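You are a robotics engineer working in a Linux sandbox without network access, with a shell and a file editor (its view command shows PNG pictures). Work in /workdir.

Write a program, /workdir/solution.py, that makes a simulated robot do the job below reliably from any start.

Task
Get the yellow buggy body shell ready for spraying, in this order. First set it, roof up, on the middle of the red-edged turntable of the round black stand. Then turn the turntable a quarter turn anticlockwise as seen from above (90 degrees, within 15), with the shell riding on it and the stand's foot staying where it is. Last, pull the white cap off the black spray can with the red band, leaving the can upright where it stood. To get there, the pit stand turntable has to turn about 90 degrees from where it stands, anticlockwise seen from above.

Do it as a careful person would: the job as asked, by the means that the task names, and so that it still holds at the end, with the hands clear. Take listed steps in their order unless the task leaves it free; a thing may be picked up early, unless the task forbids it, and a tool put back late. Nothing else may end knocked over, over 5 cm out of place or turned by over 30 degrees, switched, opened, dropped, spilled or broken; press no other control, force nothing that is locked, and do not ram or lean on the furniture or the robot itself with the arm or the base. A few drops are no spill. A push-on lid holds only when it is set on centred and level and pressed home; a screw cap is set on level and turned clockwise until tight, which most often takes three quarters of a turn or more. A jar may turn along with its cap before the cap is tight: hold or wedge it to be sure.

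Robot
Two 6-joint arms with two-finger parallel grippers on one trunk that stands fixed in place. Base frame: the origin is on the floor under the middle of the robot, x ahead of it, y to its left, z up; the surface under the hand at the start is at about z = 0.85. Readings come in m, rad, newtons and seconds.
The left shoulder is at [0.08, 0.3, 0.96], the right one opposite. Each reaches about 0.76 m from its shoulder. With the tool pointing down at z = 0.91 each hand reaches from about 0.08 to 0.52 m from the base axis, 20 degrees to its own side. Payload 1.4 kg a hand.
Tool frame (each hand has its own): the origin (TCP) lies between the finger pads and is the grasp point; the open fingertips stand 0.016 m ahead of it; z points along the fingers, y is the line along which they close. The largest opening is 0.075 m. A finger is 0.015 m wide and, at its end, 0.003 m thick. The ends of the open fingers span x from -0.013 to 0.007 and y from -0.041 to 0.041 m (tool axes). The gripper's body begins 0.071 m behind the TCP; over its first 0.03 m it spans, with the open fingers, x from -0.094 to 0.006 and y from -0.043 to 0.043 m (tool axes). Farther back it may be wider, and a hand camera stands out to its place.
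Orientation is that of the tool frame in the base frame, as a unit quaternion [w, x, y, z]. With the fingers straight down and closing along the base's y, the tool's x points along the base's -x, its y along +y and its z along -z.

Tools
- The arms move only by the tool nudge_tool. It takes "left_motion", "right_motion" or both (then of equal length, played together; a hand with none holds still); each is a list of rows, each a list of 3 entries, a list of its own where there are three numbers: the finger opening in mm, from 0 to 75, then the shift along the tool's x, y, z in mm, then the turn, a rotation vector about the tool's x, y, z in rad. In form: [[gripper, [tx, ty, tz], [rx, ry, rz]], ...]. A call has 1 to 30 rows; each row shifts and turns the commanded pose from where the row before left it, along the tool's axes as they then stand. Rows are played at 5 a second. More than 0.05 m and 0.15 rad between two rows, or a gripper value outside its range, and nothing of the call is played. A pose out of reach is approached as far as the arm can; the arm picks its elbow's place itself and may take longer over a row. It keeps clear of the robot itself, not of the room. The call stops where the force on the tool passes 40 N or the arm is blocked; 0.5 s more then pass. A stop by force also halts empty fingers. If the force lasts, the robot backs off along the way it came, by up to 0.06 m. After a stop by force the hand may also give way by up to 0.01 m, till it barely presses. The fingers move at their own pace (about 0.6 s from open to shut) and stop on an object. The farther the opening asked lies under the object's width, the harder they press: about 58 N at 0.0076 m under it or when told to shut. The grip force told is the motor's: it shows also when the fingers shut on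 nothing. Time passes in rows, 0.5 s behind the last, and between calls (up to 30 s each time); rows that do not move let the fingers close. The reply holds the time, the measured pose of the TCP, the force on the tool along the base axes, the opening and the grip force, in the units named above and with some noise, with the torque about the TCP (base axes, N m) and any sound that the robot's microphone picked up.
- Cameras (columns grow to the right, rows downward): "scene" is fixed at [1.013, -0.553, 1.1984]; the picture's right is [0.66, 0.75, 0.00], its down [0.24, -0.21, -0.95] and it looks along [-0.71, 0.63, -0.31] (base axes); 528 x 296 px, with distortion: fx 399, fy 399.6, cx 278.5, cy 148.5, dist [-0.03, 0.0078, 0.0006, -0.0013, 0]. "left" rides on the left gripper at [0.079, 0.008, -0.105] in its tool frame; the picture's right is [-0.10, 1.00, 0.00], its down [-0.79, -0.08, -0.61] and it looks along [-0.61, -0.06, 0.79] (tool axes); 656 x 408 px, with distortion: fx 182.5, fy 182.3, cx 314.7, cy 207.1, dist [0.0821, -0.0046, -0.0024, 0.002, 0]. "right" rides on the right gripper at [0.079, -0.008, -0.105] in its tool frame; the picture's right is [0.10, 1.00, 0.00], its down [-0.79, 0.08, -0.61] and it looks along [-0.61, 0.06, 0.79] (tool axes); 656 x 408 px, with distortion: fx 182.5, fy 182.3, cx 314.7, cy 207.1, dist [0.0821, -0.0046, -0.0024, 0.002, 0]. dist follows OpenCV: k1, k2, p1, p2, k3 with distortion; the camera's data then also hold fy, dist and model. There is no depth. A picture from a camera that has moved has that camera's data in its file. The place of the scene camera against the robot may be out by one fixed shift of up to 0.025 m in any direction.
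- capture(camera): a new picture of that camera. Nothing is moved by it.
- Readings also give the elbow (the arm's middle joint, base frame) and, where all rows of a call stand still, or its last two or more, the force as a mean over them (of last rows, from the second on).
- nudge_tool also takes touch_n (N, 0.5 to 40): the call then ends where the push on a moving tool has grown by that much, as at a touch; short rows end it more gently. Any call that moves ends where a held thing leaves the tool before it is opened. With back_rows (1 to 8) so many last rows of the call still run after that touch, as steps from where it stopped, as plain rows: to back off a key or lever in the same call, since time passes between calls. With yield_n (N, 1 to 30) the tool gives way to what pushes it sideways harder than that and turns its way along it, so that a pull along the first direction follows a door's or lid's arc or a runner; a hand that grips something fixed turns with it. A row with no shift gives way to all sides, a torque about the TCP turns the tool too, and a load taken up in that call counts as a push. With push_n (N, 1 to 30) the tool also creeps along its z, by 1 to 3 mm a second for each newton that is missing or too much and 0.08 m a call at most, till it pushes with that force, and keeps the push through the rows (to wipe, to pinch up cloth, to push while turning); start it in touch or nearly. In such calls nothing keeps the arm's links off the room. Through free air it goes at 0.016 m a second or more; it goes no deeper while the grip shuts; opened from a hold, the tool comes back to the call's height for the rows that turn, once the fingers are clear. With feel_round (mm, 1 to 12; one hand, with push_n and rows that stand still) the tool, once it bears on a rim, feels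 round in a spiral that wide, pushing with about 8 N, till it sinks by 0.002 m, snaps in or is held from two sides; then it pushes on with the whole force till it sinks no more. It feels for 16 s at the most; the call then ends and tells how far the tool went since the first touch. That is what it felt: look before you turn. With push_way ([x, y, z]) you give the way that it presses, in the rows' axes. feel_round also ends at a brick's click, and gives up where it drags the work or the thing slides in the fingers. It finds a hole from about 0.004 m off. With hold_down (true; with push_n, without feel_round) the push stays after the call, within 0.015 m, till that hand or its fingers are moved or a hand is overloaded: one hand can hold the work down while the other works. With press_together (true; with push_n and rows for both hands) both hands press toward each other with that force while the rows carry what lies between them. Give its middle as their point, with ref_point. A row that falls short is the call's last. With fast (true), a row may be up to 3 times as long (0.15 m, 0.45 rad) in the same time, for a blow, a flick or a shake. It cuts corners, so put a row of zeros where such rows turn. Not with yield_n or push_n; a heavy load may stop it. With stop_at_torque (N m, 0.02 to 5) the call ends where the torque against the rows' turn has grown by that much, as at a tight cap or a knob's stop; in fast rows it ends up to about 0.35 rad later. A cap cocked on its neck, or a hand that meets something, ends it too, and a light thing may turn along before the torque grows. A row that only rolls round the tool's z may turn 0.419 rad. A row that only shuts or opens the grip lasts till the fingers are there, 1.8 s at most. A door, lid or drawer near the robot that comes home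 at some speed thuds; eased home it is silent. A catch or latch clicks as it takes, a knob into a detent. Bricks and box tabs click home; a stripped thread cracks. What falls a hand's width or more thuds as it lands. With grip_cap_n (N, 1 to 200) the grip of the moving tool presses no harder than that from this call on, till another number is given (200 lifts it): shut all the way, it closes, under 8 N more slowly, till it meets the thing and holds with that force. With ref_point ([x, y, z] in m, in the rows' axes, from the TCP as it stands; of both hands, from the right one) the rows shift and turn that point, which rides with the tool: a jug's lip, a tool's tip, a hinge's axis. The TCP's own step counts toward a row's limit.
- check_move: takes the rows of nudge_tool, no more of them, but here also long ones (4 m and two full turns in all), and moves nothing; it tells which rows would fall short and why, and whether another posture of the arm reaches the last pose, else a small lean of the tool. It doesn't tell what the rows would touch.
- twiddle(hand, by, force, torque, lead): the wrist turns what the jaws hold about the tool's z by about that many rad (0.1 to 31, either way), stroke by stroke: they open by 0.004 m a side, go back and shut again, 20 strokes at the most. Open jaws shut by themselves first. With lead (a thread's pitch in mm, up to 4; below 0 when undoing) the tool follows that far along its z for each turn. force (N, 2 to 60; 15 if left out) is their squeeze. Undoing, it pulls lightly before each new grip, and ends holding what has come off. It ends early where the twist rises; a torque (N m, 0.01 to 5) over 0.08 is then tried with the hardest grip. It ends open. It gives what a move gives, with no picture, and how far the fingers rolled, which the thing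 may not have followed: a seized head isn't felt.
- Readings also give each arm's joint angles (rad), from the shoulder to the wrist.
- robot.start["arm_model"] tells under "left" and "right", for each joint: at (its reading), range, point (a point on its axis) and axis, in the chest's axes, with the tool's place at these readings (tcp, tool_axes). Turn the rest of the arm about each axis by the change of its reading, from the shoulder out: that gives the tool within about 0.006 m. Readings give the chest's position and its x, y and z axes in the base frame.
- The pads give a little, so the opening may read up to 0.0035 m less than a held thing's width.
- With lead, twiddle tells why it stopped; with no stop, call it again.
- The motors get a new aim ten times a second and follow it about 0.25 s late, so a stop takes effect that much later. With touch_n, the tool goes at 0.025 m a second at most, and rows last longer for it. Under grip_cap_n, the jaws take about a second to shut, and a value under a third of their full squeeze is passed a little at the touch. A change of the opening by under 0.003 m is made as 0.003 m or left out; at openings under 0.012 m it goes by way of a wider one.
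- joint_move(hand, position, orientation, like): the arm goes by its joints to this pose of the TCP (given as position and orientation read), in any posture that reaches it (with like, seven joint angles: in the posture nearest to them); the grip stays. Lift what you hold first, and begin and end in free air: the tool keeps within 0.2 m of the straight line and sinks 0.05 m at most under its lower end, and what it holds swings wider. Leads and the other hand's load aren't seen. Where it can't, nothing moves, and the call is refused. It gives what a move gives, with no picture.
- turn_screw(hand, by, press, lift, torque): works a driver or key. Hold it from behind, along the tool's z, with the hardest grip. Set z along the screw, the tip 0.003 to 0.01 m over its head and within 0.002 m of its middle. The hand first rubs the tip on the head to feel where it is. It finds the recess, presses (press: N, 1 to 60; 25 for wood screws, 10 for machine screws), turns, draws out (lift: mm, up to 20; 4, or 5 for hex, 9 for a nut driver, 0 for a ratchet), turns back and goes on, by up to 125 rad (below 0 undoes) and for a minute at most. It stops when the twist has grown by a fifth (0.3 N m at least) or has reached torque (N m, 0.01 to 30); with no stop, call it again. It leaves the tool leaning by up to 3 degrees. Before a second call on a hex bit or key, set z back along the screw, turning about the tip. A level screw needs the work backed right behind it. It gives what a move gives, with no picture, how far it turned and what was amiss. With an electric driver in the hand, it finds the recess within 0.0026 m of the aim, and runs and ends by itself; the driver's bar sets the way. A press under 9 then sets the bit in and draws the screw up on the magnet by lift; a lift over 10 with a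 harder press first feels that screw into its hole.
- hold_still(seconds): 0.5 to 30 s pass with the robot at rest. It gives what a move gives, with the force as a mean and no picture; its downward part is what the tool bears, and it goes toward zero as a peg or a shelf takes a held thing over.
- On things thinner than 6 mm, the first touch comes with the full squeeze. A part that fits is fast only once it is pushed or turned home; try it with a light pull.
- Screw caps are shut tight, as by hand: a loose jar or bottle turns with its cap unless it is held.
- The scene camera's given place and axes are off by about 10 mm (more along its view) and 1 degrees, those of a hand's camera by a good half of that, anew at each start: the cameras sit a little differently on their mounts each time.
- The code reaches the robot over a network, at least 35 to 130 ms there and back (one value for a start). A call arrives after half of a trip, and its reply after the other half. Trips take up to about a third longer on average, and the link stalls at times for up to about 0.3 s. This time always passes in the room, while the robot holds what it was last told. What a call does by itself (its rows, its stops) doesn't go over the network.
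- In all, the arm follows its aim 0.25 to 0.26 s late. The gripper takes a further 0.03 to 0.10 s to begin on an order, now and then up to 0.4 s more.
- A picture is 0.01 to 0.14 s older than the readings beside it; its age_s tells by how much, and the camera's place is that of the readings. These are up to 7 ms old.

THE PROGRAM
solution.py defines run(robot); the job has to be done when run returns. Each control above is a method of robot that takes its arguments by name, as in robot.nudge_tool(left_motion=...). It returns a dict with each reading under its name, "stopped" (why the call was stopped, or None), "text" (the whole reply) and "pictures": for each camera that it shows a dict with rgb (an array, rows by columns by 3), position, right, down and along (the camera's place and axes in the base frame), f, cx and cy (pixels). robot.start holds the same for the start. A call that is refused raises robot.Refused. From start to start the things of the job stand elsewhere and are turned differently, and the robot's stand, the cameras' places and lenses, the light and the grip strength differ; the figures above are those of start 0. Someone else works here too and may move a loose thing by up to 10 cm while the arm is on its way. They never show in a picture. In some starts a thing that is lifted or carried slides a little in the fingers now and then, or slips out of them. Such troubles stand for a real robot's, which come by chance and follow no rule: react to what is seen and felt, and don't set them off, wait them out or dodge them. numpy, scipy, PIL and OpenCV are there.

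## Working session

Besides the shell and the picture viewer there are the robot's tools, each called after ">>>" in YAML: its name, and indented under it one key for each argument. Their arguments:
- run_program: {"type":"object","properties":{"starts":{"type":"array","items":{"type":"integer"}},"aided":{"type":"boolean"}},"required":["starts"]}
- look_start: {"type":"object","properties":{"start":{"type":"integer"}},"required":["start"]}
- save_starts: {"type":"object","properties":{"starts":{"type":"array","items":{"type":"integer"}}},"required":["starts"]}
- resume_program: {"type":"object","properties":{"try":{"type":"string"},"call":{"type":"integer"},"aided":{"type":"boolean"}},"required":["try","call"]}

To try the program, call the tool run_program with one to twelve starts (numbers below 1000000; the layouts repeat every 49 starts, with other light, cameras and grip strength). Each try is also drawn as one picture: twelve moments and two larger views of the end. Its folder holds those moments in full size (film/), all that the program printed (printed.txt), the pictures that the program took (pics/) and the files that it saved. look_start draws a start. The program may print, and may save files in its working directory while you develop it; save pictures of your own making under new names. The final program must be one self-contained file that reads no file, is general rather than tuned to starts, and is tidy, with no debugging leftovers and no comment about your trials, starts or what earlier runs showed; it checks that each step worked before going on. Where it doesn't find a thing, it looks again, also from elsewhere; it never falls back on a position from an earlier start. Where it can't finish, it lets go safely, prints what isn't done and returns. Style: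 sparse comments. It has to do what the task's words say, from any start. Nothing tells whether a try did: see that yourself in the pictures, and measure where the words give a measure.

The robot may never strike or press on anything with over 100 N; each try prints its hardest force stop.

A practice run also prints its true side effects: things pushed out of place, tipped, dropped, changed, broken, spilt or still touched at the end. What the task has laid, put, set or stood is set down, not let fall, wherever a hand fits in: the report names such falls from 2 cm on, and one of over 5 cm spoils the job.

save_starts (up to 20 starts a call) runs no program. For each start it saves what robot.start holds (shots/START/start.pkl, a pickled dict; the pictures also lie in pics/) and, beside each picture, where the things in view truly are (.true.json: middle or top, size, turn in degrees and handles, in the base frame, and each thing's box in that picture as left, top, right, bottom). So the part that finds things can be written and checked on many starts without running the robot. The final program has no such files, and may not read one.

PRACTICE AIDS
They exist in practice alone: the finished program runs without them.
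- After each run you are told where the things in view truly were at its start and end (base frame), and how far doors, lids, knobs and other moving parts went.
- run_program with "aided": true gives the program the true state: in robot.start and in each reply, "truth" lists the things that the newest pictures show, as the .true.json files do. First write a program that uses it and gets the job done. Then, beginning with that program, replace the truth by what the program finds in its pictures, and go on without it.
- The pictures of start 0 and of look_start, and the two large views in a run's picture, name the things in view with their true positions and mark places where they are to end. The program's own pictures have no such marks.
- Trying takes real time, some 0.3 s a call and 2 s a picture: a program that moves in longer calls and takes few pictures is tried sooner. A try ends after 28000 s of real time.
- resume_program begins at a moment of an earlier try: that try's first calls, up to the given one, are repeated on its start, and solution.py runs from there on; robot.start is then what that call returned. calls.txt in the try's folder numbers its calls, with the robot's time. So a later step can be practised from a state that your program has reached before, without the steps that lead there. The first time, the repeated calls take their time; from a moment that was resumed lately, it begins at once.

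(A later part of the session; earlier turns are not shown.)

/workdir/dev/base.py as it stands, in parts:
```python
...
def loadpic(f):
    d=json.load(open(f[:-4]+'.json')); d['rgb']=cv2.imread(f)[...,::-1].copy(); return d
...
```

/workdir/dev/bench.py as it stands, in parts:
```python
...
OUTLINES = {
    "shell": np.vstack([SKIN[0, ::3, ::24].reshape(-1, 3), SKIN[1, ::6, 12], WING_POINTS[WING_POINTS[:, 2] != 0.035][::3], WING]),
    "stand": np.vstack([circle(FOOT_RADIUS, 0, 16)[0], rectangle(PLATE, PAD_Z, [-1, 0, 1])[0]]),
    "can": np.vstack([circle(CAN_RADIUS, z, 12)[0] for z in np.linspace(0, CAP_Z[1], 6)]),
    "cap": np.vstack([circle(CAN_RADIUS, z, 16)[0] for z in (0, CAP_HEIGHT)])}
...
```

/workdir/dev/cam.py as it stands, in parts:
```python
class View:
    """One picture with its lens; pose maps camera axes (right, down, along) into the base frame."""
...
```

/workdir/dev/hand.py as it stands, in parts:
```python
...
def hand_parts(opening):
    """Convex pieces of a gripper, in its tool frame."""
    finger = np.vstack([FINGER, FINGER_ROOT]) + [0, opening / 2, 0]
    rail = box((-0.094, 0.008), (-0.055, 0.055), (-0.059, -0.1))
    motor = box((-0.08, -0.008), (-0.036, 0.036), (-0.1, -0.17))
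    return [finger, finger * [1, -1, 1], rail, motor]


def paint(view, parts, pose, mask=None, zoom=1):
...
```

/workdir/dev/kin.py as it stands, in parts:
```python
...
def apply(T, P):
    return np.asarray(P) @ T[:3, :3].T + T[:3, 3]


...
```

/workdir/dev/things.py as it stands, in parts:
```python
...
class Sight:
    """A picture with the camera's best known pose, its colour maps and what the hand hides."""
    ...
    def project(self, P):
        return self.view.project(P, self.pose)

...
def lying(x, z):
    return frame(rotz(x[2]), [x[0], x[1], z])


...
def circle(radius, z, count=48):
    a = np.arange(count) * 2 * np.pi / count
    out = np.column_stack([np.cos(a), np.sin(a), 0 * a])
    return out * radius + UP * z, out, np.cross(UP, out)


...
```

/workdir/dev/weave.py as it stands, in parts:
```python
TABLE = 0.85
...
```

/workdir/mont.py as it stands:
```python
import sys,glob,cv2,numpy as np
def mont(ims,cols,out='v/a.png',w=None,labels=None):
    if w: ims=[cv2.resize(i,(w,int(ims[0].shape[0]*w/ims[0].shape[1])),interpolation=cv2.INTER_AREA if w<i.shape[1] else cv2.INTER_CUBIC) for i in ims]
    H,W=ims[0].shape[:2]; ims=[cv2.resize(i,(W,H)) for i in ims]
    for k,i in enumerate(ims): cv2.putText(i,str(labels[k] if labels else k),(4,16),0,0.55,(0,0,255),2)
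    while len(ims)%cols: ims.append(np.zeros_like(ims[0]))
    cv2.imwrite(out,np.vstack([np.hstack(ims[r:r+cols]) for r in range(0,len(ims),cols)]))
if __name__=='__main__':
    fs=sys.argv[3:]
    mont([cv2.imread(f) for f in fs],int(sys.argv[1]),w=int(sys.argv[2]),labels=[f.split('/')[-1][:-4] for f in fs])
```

```bash
cd /workdir; cat >> dev/base.py <<'EOF'
def sights(run):
    d=glob.glob(f'/workdir/runs/{run}*')[0]; Z=pickle.load(open(d+'/sights.pkl','rb'))
    fs=[f for f in sorted(glob.glob(d+'/pics/*.png')) if 'scene' not in f and not os.path.basename(f).startswith('000')]
    class L:
        def __len__(s): return len(Z)
        def __getitem__(s,k):
            z=Z[k]; v=View(loadpic(fs[k])); si=Sight(v,z['pose'],cv2.dilate(paint(v,hand_parts(z['opening']),z['mount']),np.ones((7,7))),z['levelled']); si.z=z; return si
    return L()
def whole(si,sets=(),gamma=0.75):
    im=(255*(si.view.rgb[...,::-1]/255.)**gamma).astype(np.uint8).copy()
    for k,px in enumerate(sets):
        for u in px: cv2.circle(im,tuple(int(round(a)) for a in u),1,[(0,255,0),(255,255,0),(255,0,255),(0,255,255),(255,0,0)][k%5],-1)
    return im[::-1,::-1].copy()
def true_pose(si,name):
    t=si.z['truth']
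    if name=='shell': t=t['buggy body shell']; return lying([*t['centre'][:2],np.radians(t['yaw']-90)],t['centre'][2]-.022)
    if name=='can': t=t['red spray paint can']; return lying([*t['centre'][:2],0],t['centre'][2]-.089)
    t=t['pit stand turntable']; return lying([*t['centre'][:2],np.radians(t['now'])],TABLE)
EOF
cat > dev/t36.py <<'EOF'
exec(open('dev/base.py').read())
Z=sights('016'); ims=[]; ks=[0,2,10,17,18,24]
for k in ks:
    si=Z[k]; n='shell' if k in (2,10) else 'can'
    ims.append(whole(si,[si.project(apply(true_pose(si,n),OUTLINES[n]))]))
mont(ims,2,labels=ks,w=780)
EOF
python3 dev/t36.py
```

```text
(no output)
```

View /workdir/v/a.png

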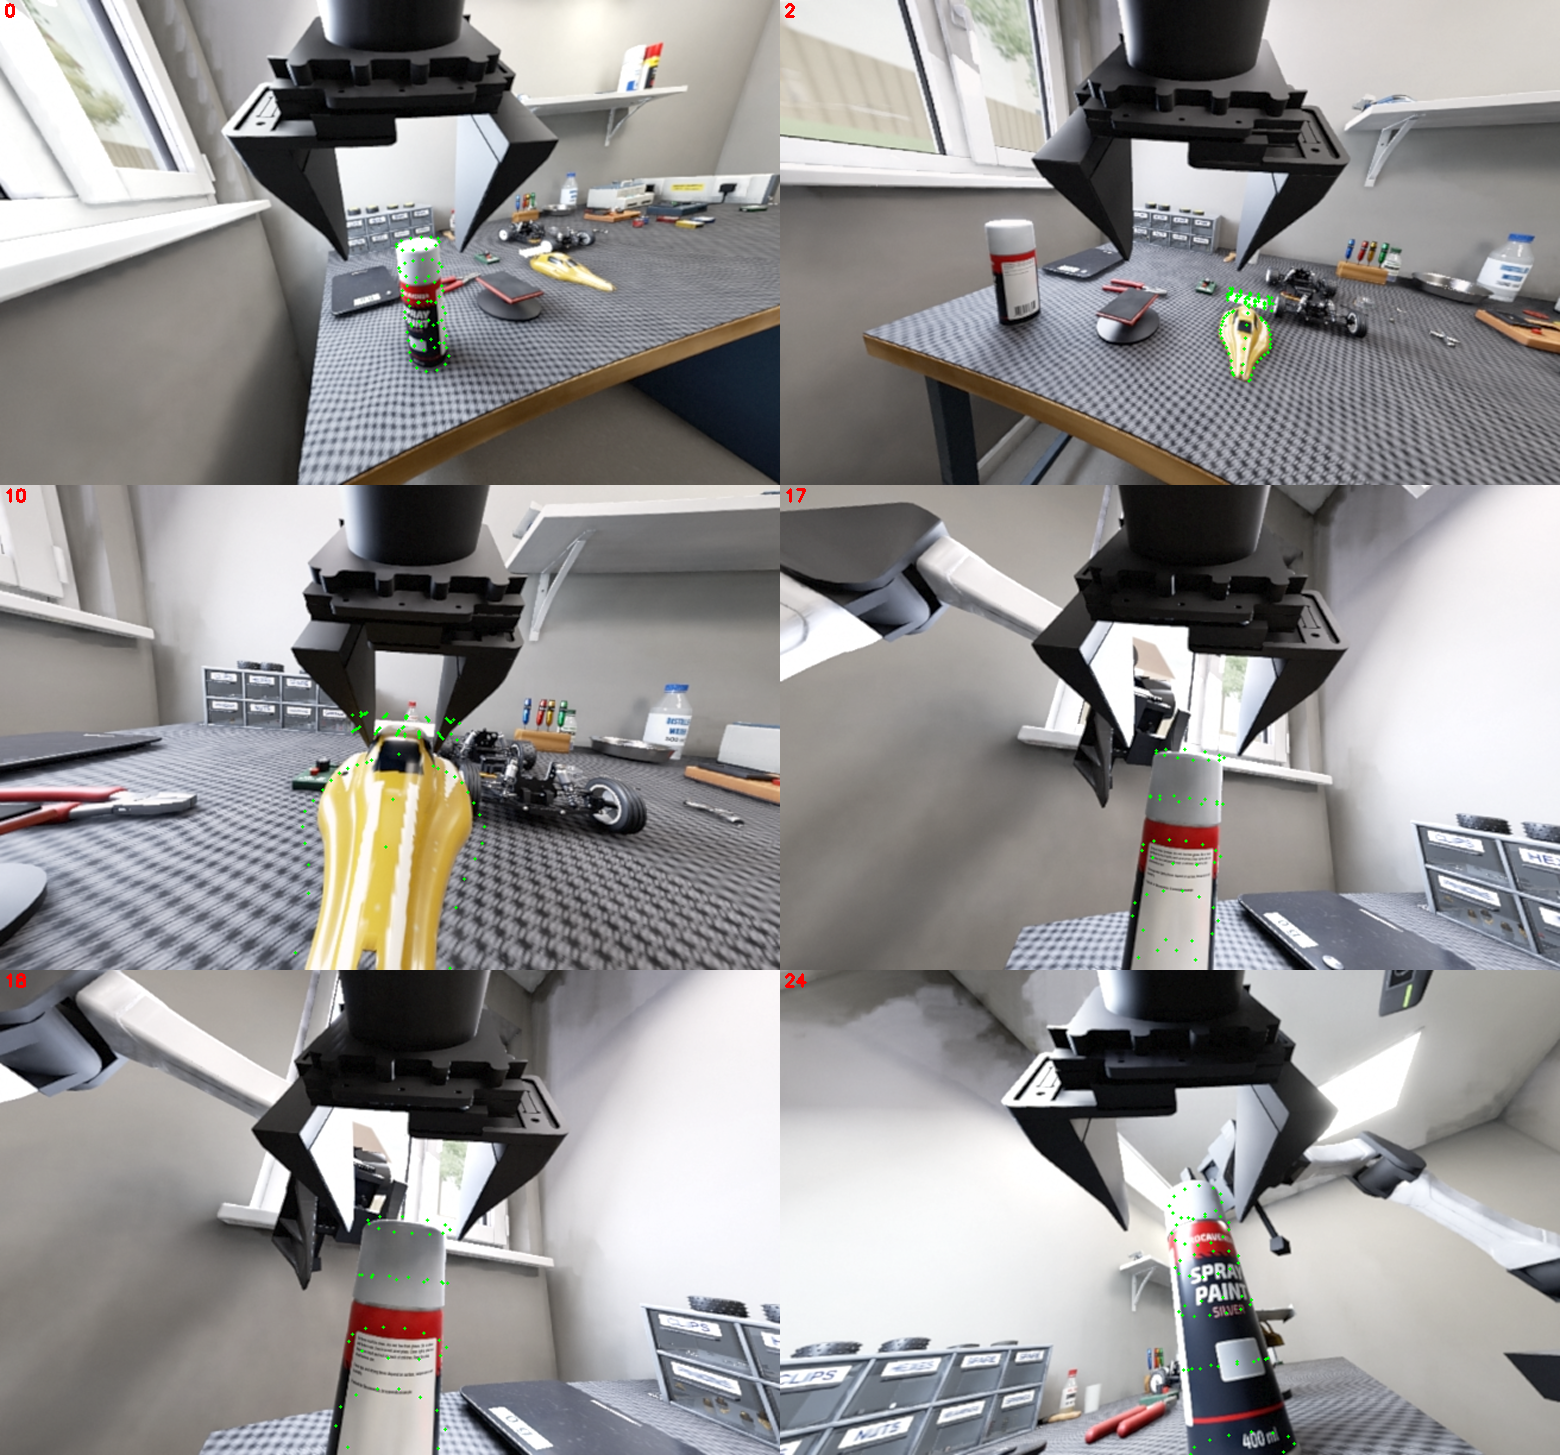

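```bash
cd /workdir; ls; ls dev; cat mk.sh; wc -l dev/{kin,cam,weave,edges,hand,body,things,arm,bench,plan,dbg,job}.py
```

```text
__pycache__
crop.py
dev
mk.sh
mont.py
pics
runs
shots
solution.py
start0
v
arm.py
arm0.py
base.py
bench.py
body.py
cam.py
dbg.py
e1.py
e2.py
e3.py
e4.py
e5.py
e6.py
e7.py
e8.py
e9.py
edges.py
fing.pkl
fing_ba.py
hand.py
job.py
kin.py
plan.py
rs.pkl
rt.py
runviews.py
shell0.py
shell_ba.py
shelldata.py
shellp.pkl
sv.pkl
t1.py
t10.py
t11.py
t12.py
t13.py
t2.py
t20.py
t21.py
t22.py
t23.py
t24.py
t3.py
t30.py
t31.py
t32.py
t33.py
t34.py
t35.py
t36.py
t4.py
t5.py
t6.py
t7.py
t8.py
t9.py
t_kin.py
t_reach.py
things.py
things0.py
truetool.pkl
weave.py
#!/bin/bash
cd /workdir
{ printf 'from functools import partial\nfrom itertools import product\nimport cv2\nfrom scipy.spatial.distance import cdist\nfrom scipy.ndimage import binary_fill_holes, gaussian_filter1d\nfrom scipy.spatial import cKDTree\n'; for f in kin cam weave edges hand body things arm bench plan dbg "$@"; do cat dev/$f.py; printf '\n\n'; done; } > solution.py
python3 -m py_compile solution.py
  124 dev/kin.py
   56 dev/cam.py
   59 dev/weave.py
   40 dev/edges.py
   60 dev/hand.py
   34 dev/body.py
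  353 dev/things.py
  139 dev/arm.py
   99 dev/bench.py
  270 dev/plan.py
   41 dev/dbg.py
  484 dev/job.py
 1759 total
```

```bash
cd /workdir; cat dev/job.py
```

```text
QUARTER = np.pi / 2
SHELL_GRIP, CAN_GRIP, CAP_GRIP, CAN_WEIGHT = 14, 40, 25, 3.0
LOOKOUTS = [(0.3, 0.25), (0.42, 0.0), (0.42, 0.55), (0.3, -0.3), (0.47, 0.85)]


class Job:
    def __init__(self, robot):
        latest = dict(robot.start)
        self.robot, self.bench = robot, Bench()
        self.left, self.right = Arm(robot, "left", latest), Arm(robot, "right", latest)
        self.left.other, self.right.other = self.right, self.left
        self.things = self.bench.things
        self.loads = {}
        self.start_yaw = self.can_home = self.places = None
        self.cap_off = False

    # Moving and looking

    def check(self, stopped):
        if stopped:
            raise Failed(f"a move was stopped: {stopped}")

    def travel(self, arm, goal):
        load = self.loads.get(arm.side)
        path = route(self.bench, arm, goal, load and load[:2])
        self.check(arm.go(*path, step=0.03, turn=0.12))

    def lookout(self, arm, reach, inward):
        """A pose above everything on the bench, from which the hand's camera looks over it."""
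        heading = inward * -np.sign(arm.kin.base[1])
        return aim(arm.kin.base * [1, 1, 0] + reach * rotz(heading)[:, 0] + UP * (TABLE + 0.26), 0.65, heading)

    def park(self, arm):
        self.travel(arm, self.lookout(arm, 0.27, -0.2))

    def look(self, arm, calibrate=False):
        sight = arm.look(calibrate)
        self.bench.note(sight, keep=arm is self.right)
        say('look', arm.side, 'lev', sight.levelled, 'err', np.degrees(rotvec(arm.turn_error)).round(1), (arm.shift_error * 1000).round(1))
        return sight

    def on_stand(self):
        return "shell" in self.things and self.things["shell"][2, 3] > TABLE + PAD_Z / 2

    def spot(self, sight, name):
        """Finds a thing in a picture and notes its pose."""
        if name == "shell":
            T = self.spot_shell(sight)
        else:
            T = find_can(sight) if name == "can" else find_stand(sight)
        dbg_spot(self, name, T)
        if T is not None:
            self.things[name], self.bench.eyes[name] = lying([*T[:2, 3], yaw(T)], T[2, 3] if name == "shell" else TABLE), sight.pose[:3, 3]
        return T is not None

    def spot_shell(self, sight):
        levels = [TABLE + PAD_Z, TABLE][::1 if self.on_stand() else -1]
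        for z in levels:
            S = find_shell(sight, z)
            if S is not None and (z == TABLE or "stand" in self.things and across(S, self.things["stand"]) < 0.07):
                return lying([*S[:2, 3], yaw(S)], z)
        return None

    def search(self, name):
        """Looks over the bench from one high place after another until the thing is seen."""
        for place, arm in product(LOOKOUTS, [self.right, self.left][::-1 if name == "can" else 1]):
            self.travel(arm, self.lookout(arm, *place))
            found = self.spot(self.look(arm, calibrate=True), name)
            if place != LOOKOUTS[0]:
                self.park(arm)
            if found:
                return
        raise Failed(f"the {name} was not found")

    def locate(self, arm, name, heading=None, tilt=0.7):
        """Measures a thing from near by; gives the picture that did it."""
        tried = []
        for _ in range(8):
            if name not in self.things or len(tried) == 3:
                self.search(name)
                tried = []
            before = self.things[name]
            names = ("shell", "stand") if name == "shell" and self.on_stand() else (name,)
            views = [V for V in vantages(self.bench, arm, names, heading, tilt) if all(apart(V, U)[0] > 0.07 for U in tried)]
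            if not views:
                break
            self.travel(arm, views[0])
            sight = self.look(arm, calibrate=True)
            if not self.spot(sight, name) or not sight.levelled:
                tried.append(views[0])
            elif across(before, self.things[name]) < 0.04 and sight.shows(sight.project(outline(name, self.things[name])[:, :3])).mean() > 0.9:
                return sight
        raise Failed(f"the {name} could not be measured")

    def survey(self):
        for arm in (self.left, self.right):
            T = arm.pose()
            high = self.lookout(arm, 0.25, arm.outward(T[:3, 3]) * -np.sign(arm.kin.base[1]))
            self.check(arm.go(raised(T, 0.03), *leg(arm, raised(T, 0.03), high), step=0.03, turn=0.12))
        self.search("can")
        self.park(self.left)
        self.travel(self.right, self.lookout(self.right, *LOOKOUTS[0]))
        sight = self.look(self.right, calibrate=True)
        for name in ("stand", "shell"):
            self.spot(sight, name)
        for name in ("stand", "shell"):
            if name not in self.things:
                self.search(name)
        self.locate(self.right, "can", tilt=0.9)

    # The shell

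    def measure_load(self, arm):
        """Measures the shell and, if it lies on the turntable, the stand in what the shell leaves bare of it."""
        before = self.things["shell"] if self.on_stand() else None
        sight = self.locate(arm, "shell")
        if not self.on_stand():
            return False
        S, P = self.things["shell"], self.things["stand"]
        if before is not None:
            P = P @ frame(rotz(yaw(S) - yaw(before)))
        sight.hidden = sight.hidden | cv2.dilate(paint(sight.view, shell_parts() + [WING], inv(S) @ sight.pose), np.ones((5, 5)))
        F, counts = fit_stand(sight, P, spans=(8, 6, 4, 3))
        dbg_spot(self, 'stand', F); say('counts', counts.tolist(), 'dyaw', np.degrees(wrap(yaw(F) - yaw(P))).round(1))
        if counts[1, 0] >= 6 and counts[0, 0] >= 4:
            P = lying([*F[:2, 3], yaw(F)], TABLE)
        self.things["stand"] = P
        return True

    def set_shell(self):
        arm, bench = self.right, self.bench
        for _ in range(6):
            if not self.on_stand():
                self.measure_stand()
            if self.measure_load(arm):
                say('OFFSET', round(1000 * across(self.things["shell"], self.things["stand"]), 1))
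                if across(self.things["shell"], self.things["stand"]) < 0.007:
                    return
            carry, drag = self.plan_shell()
            if carry:
                self.carry_shell(*carry)
            elif drag:
                self.drag_shell(drag)
            else:
                self.clear_can()
        raise Failed("the shell could not be set on the middle of the turntable")

    def measure_stand(self):
        before = self.things["stand"]
        self.locate(self.right, "stand")
        P = self.things["stand"]
        self.start_yaw = yaw(P)
        if across(before, P) > 0.005:
            self.places = None

    def plan_shell(self):
        """A plan to carry the shell to the turntable, or else one to slide it to where it can be carried from."""
        bench, S, P = self.bench, self.things["shell"], self.things["stand"]
        for pusher in (self.right, self.left):
            places = resting_places(bench, pusher, P, QUARTER)
            carry = plan_carry(bench, self.right, S, places)
            drag = None if carry or not places or self.on_stand() else plan_drag(bench, self.right, S, places)
            if carry or drag:
                break
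        say('plan', pusher.side, len(places), carry and (np.degrees([tilt_of(carry[0]), yaw(carry[1])]).round()), drag and 'drag')
        return carry, drag

    def pinch_shell(self, G):
        """Comes down on the cabin and shuts the hand; gives the hand's pose in the shell's frame."""
        arm, S = self.right, self.things["shell"]
        H = inv(S) @ G
        self.travel(arm, raised(G, HOVER))
        sight = self.look(arm)
        F, share = fit_shell(sight, S, [0.01, 0.01, 0.0015, 0.008, 0.008, 0.1], spans=(14, 9, 6, 4, 3))
        dbg_spot(self, 'shell', F); say('pregrasp share', round(share, 2), 'shift', (1000 * (F - S)[:3, 3]).round(1))
        if share < 0.4 or across(F, S) > 0.015:
            raise Failed("the shell is no longer where it was seen")
        S = self.things["shell"] = lying([*F[:2, 3], yaw(F)], S[2, 3])
        arm.settle(raised(S @ H, HOVER * 0.8), within=0.002, tries=2)
        self.check(arm.push_on(raised(S @ H, 0.006), step=0.008))
        arm.settle(S @ H)
        width = arm.fingers(0, rest=6, grip_cap_n=SHELL_GRIP)
        st(arm, 'pinched')
        if not 0.03 < width < 0.06:
            raise Failed("the fingers missed the cabin")
        H = inv(S) @ arm.pose()
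        return aim(H[:3, 3] * [1, 0, 1], tilt_of(H), np.pi * round(heading_of(H) / np.pi))

    def release_shell(self):
        arm = self.right
        self.things["shell"] = arm.pose() @ self.loads.pop("right")[1]
        arm.fingers(75)
        self.check(arm.push_on(raised(arm.pose(), HOVER), step=0.01))

    def drag_shell(self, path):
        arm = self.right
        H = self.pinch_shell(path[0])
        self.loads["right"] = ("shell", inv(H), None)
        offset = arm.pose()[:3, 3] - path[0][:3, 3]
        self.check(arm.push_on(*(shifted(T, offset + 0.003 * UP) for T in path[1:]), step=0.008, turn=0.05))
        arm.settle(shifted(path[-1], offset), within=0.003, tries=2)
        self.release_shell()

    def carry_shell(self, H, D):
        arm = self.right
        H = self.pinch_shell(self.things["shell"] @ H)
        G = arm.pose()
        self.loads["right"] = ("shell", inv(H), G)
        top = raised(G, TABLE + PAD_Z + 0.025 + H[2, 3] - G[2, 3])
        inward = -rotz(arm.outward(G[:3, 3]))[:, 0]
        top = next((T for T in (shifted(top, d * inward) for d in (0, 0.015, 0.03, 0.05)) if arm.room(T) > 0.02), top)
        self.check(arm.push_on(raised(G, 0.02), top, step=0.012))
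        dbg_held(self, 'lifted', H)
        self.travel(arm, raised(D @ H, 0.025))
        dbg_held(self, 'hover', H)
        if arm.opening() < 0.025:
            raise Failed("the shell slipped out")
        arm.settle(raised(D @ H, 0.015))
        self.check(arm.push_on(raised(D @ H, 0.004), step=0.004))
        arm.settle(raised(D @ H, -0.002), tries=2)
        st(arm, 'down')
        self.release_shell()

    # The turntable

    def turn_plate(self):
        for _ in range(5):
            rest = QUARTER - wrap(yaw(self.things["stand"]) - self.start_yaw)
            say('REST', np.degrees(rest).round(1))
            if abs(rest) < np.radians(6):
                return
            plan = lambda arm: plan_push(self.bench, arm, self.things["stand"], self.things["shell"], rest)[1]
            arm, path = self.right, plan(self.right)
            if path is None and plan(self.left):
                self.park(self.right)
                self.measure_load(self.left)
                arm, path = self.left, plan(self.left)
            if path is None:
                break
            self.push_plate(arm, path)
            if not self.measure_load(self.right):
                raise Failed("the shell came off the turntable")
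        if abs(rest) > np.radians(12):
            raise Failed(f"the turntable is {np.degrees(rest):.0f} degrees short of its quarter turn")

    def push_plate(self, arm, path):
        say('push', arm.side, np.degrees([tilt_of(path[0])] + [heading_of(T) for T in path]).round())
        self.travel(arm, raised(path[0], HOVER + 0.01) if arm.room(raised(path[0], HOVER + 0.01)) > 0 else raised(path[0], HOVER))
        self.look(arm)
        arm.fingers(0, grip_cap_n=200)
        arm.settle(raised(path[0], 0.03), within=0.002, tries=2)
        self.check(arm.push_on(raised(path[0], 0.004), step=0.008))
        arm.settle(path[0], tries=2)
        for T in path[1:-1]:
            self.check(arm.push_on(T, step=0.004, turn=0.06))
            arm.settle(T, tries=1)
            dbg_push(self, arm, T)
        arm.settle(path[-2], tries=2)
        S, P = self.things["shell"], self.things["stand"]
        turn = frame(rotz(wrap(np.arctan2(*(path[-2] - P)[1::-1, 3]) - np.arctan2(*(path[1] - P)[1::-1, 3]))))
        self.things["shell"], self.things["stand"] = P @ turn @ inv(P) @ S, P @ turn
        self.check(arm.push_on(path[-1], step=0.005))
        arm.settle(path[-1], within=0.003, tries=1)
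        self.check(arm.push_on(raised(path[-1], HOVER), step=0.01))
        self.travel(arm, raised(backed(path[-1], 0.07), 0.05))
        arm.fingers(75)
        if arm is self.left:
            self.park(arm)

    # The can

    def track_can(self, arm, height):
        """Refines the can's place, as it is at this height, from where the hand stands."""
        sight, C = self.look(arm), self.things["can"]
        F, counts = fit_can(sight, C, 0.01 if sight.levelled else 0.04, spans=(14, 9, 6, 4, 3))
        M = frame(p=apply(F, UP * height) * [1, 1, 0] + UP * TABLE)
        dbg_spot(self, 'can', M); say('track', counts.tolist(), (1000 * (M - C)[:2, 3]).round(1), 'lean', np.degrees(F[:2, 2]).round(1))
        if not is_can(counts) or across(M, C) > 0.02:
            raise Failed("the can is no longer where it was seen")
        self.things["can"] = M
        return M

    def face_can(self, arm, H):
        """Brings the open hand up to the can, to where it sees it between its fingers; gives the hold's pose."""
        self.travel(arm, backed(self.things["can"] @ H, STANDOFF))
        C = self.track_can(arm, H[2, 3])
        arm.settle(backed(C @ H, 0.055), within=0.002, tries=3)
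        return self.track_can(arm, H[2, 3]) @ H

    def take(self, arm, G, force):
        arm.settle(backed(G, 0.05), within=0.002, tries=2)
        for distance in (0.03, 0.012, 0):
            self.check(arm.push_on(backed(G, distance), step=0.006))
        arm.settle(G, tries=2)
        width = arm.fingers(0, rest=4, grip_cap_n=force)
        st(arm, 'took')
        if not 0.058 < width < 0.071:
            raise Failed("the fingers missed the can")

    def take_can(self, G):
        self.take(self.left, G, CAN_GRIP)
        self.loads["left"] = ("can", inv(self.left.pose()) @ self.things["can"], None)

    def move_can(self, M):
        """Lifts the held can a little and stands it at M."""
        arm, G = self.left, self.left.pose()
        goal = shifted(G, (M - self.things["can"])[:3, 3])
        self.check(arm.send([arm.kin.bearing(arm.as_read(raised(G, 0.012)), UP * CAN_WEIGHT)], step=0.006))
        arm.settle(raised(G, 0.012), within=0.003, tries=3)
        st(arm, 'can up'); dbg_can(self)
        self.check(arm.push_on(raised(goal, 0.012), step=0.006))
        arm.settle(raised(goal, 0.008), within=0.002, tries=2)
        st(arm, 'can over'); dbg_can(self)
        self.things["can"] = M
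        self.check(arm.go(goal, step=0.004))
        arm.settle(raised(goal, -0.001), tries=2)
        st(arm, 'can down'); dbg_can(self)

    def release_can(self):
        arm = self.left
        self.loads.pop("left")
        arm.fingers(75)
        G = arm.pose()
        for distance in (0.02, 0.045, STANDOFF):
            self.check(arm.push_on(backed(G, distance), step=0.008))
        dbg_can(self)

    def locate_can_left(self):
        """Measures the can with the left hand, and makes that hand's places agree with the right one's there."""
        C = self.things["can"]
        self.locate(self.left, "can", self.left.outward(C[:3, 3]) - 0.9, 0.9)
        if across(C, self.things["can"]) < 0.035:
            self.left.shift_error[:2] += (C - self.things["can"])[:2, 3]
            self.things["can"] = C
        else:
            self.places = None
            self.can_home = None
            raise Failed("the can is no longer where it was seen")

    def shift_can(self, M):
        C = self.things["can"]
        self.park(self.right)
        self.locate_can_left()
        holds = can_holds(self.bench, self.left, C, M)
        if not holds:
            raise Failed("the left hand cannot take the can")
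        H = min(holds, key=lambda t: abs(wrap(heading_of(t[1]) - self.left.outward(C[:3, 3]) + 0.6)) - 20 * t[0])[1]
        self.take_can(self.face_can(self.left, H))
        if self.can_home is None:
            self.can_home = self.things["can"]
        self.move_can(shifted(self.things["can"], (M - C)[:3, 3]))
        self.release_can()
        self.park(self.left)
        self.locate(self.right, "can", tilt=0.9)

    def clear_can(self):
        """Stands the can aside, out of the way of the turning shell and of the hand that turns it."""
        bench, arm, P = self.bench, self.right, self.things["stand"]
        C = self.things.pop("can")
        places = resting_places(bench, arm, P, QUARTER)
        carry = plan_carry(bench, arm, self.things["shell"], places)
        D = carry[1] if carry else min(places, key=lambda t: t[0] + abs(np.sin(yaw(t[1]) - 0.8)), default=(0, None))[1]
        path = [] if D is None else plan_push(bench, arm, P, D, QUARTER)[1]
        self.things["can"] = C
        if path:
            needed = np.vstack([sweep(D, P, QUARTER)] + [arm.balls(T, 0) for T in path])
            for M in can_shifts(bench, C):
                if bench.things_gap(needed, can=M, shell=None, stand=None) > 0.02 and can_holds(bench, self.left, C, M):
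                    return self.shift_can(M)
        raise Failed("the hand finds no way to set the shell on the turntable")

    def pull_cap(self):
        bench, left, right = self.bench, self.left, self.right
        self.locate(right, "can", right.outward(self.things["can"][:3, 3]) + 0.3, 0.9)
        home = self.things["can"] if self.can_home is None else self.can_home
        holds = plan_uncap(bench, left, right, self.things["can"], home)
        if holds is None:
            M = next((M for M in can_shifts(bench, self.things["can"]) if plan_uncap(bench, left, right, M, home, 1.3)), None)
            if M is None:
                raise Failed("the hands cannot both reach the can")
            say('SHIFT', (M - self.things["can"])[:2, 3])
            self.shift_can(M)
            holds = plan_uncap(bench, left, right, self.things["can"], self.can_home)
            if holds is None:
                raise Failed("the hands cannot both reach the can")
        self.locate_can_left()
        say('holds', np.degrees([heading_of(holds[0]), heading_of(holds[1]), tilt_of(holds[1])]).round())
        H = self.face_can(right, holds[1])
        G = self.face_can(left, holds[0])
        self.take_can(G)
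        self.take(right, H, CAP_GRIP)
        H = right.pose()
        self.pop_cap()
        height = H[2, 3] - TABLE - CAP_Z[0]
        self.loads["right"] = ("cap", inv(H) @ frame(p=H[:3, 3] - UP * height), None)
        self.check(right.go(raised(H, 0.05), backed(raised(H, 0.05), STANDOFF), step=0.012))
        st(right, 'cap up')
        self.put_cap(tilt_of(H), height)
        if self.can_home is not None:
            self.move_can(self.can_home)
        self.release_can()

    def pop_cap(self):
        """The left hand bears the can down while the right one pulls the cap and rocks it."""
        left, right = self.left, self.right
        L, R, rest = left.reading(), right.reading(), left.command
        axis = rotz(heading_of(R))[:, 0]
        for force in (5, 10, 13):
            self.check(left.send([left.kin.bearing(L, -UP * force)], step=0.01, rest=2))
        st(left, 'press')
        for force, rock in ((5, 0), (5, 0.08), (5, -0.08), (7, 0.14), (7, -0.14), (9, 0.2), (9, -0.2)):
            B = right.kin.bearing(R, UP * force)
            stopped = right.send([frame(rot(axis * rock) @ B[:3, :3], B[:3, 3])], step=0.01, turn=0.04, rest=2)
            st(right, f'pull {force} {rock} {"pop" in right.latest["text"]}')
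            self.cap_off = right.reading()[2, 3] - R[2, 3] > 0.015 + left.reading()[2, 3] - L[2, 3] and right.opening() > 0.05
            if stopped or self.cap_off:
                break
        if not self.cap_off:
            right.send([R], step=0.01)
        left.send([rest], step=0.01)
        dbg_can(self)
        if not self.cap_off:
            raise Failed("the cap did not come off")

    def put_cap(self, tilt, height):
        """Sets the cap down rim first; where the hand has to lean less than it did, the cap swings level in a light grip."""
        arm = self.right
        T = plan_cap_place(self.bench, arm, height)
        ahead = rotz(heading_of(T))[:, 0]
        rim = T[:3, 3] + CAN_RADIUS * ahead - UP * height
        arc = [frame(T[:3, :3], rim + rot(a * np.cross(UP, ahead)) @ (T[:3, 3] - rim)) for a in np.linspace(tilt - tilt_of(T), 0, 4)]
        self.travel(arm, raised(arc[0], 0.035))
        self.look(arm); dbg_can(self)
        arm.settle(raised(arc[0], 0.015), within=0.003, tries=2)
        self.check(arm.push_on(raised(arc[0], 0.002), step=0.005))
        arm.fingers(0, grip_cap_n=4); dbg_can(self)
        arm.push_on(*arc[1:], step=0.003)
        arm.settle(raised(T, -0.002), tries=2)
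        st(arm, 'cap down'); dbg_can(self)
        self.loads.pop("right")
        self.things["cap"] = frame(p=T[:3, 3] - UP * height)
        arm.fingers(75)
        self.check(arm.push_on(raised(arm.pose(), 0.06), step=0.01))
        dbg_can(self)

    # The whole

    def let_go(self):
        """Sets down what the hands hold and draws them back."""
        for arm in (self.right, self.left):
            name, _, home = self.loads.get(arm.side, (None,) * 3)
            if home is not None and arm.opening() > 0.02:
                arm.go(*route(self.bench, arm, raised(home, 0.03), self.loads[arm.side][:2]), raised(home, 0.004), step=0.01)
                arm.settle(home, tries=2)
            self.loads.pop(arm.side, None)
            arm.fingers(75)

    def attempt(self, step, tries=4):
        for left in reversed(range(tries)):
            try:
                return step()
            except Failed as trouble:
                say('TROUBLE', trouble); print('TROUBLE', trouble)
                self.let_go()
                if not left:
                    raise


def run(robot):
    job = Job(robot)
    steps = [("the bench is not surveyed", job.survey), ("the shell is not set on the turntable", job.set_shell),
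             ("the turntable is not turned", job.turn_plate), ("the cap is not off the can", job.pull_cap)]
    try:
        while steps:
            say('=====', steps[0][0], job.right.latest['time_s'])
            job.attempt(steps[0][1])
            steps.pop(0)
    except (Failed, robot.Refused) as trouble:
        print(f"Not finished ({trouble}): " + "; ".join(text for text, _ in steps))
    for arm in (job.left, job.right):
        try:
            job.park(arm)
        except (Failed, robot.Refused) as trouble:
            print(f"The {arm.side} hand is not drawn back: {trouble}")
```

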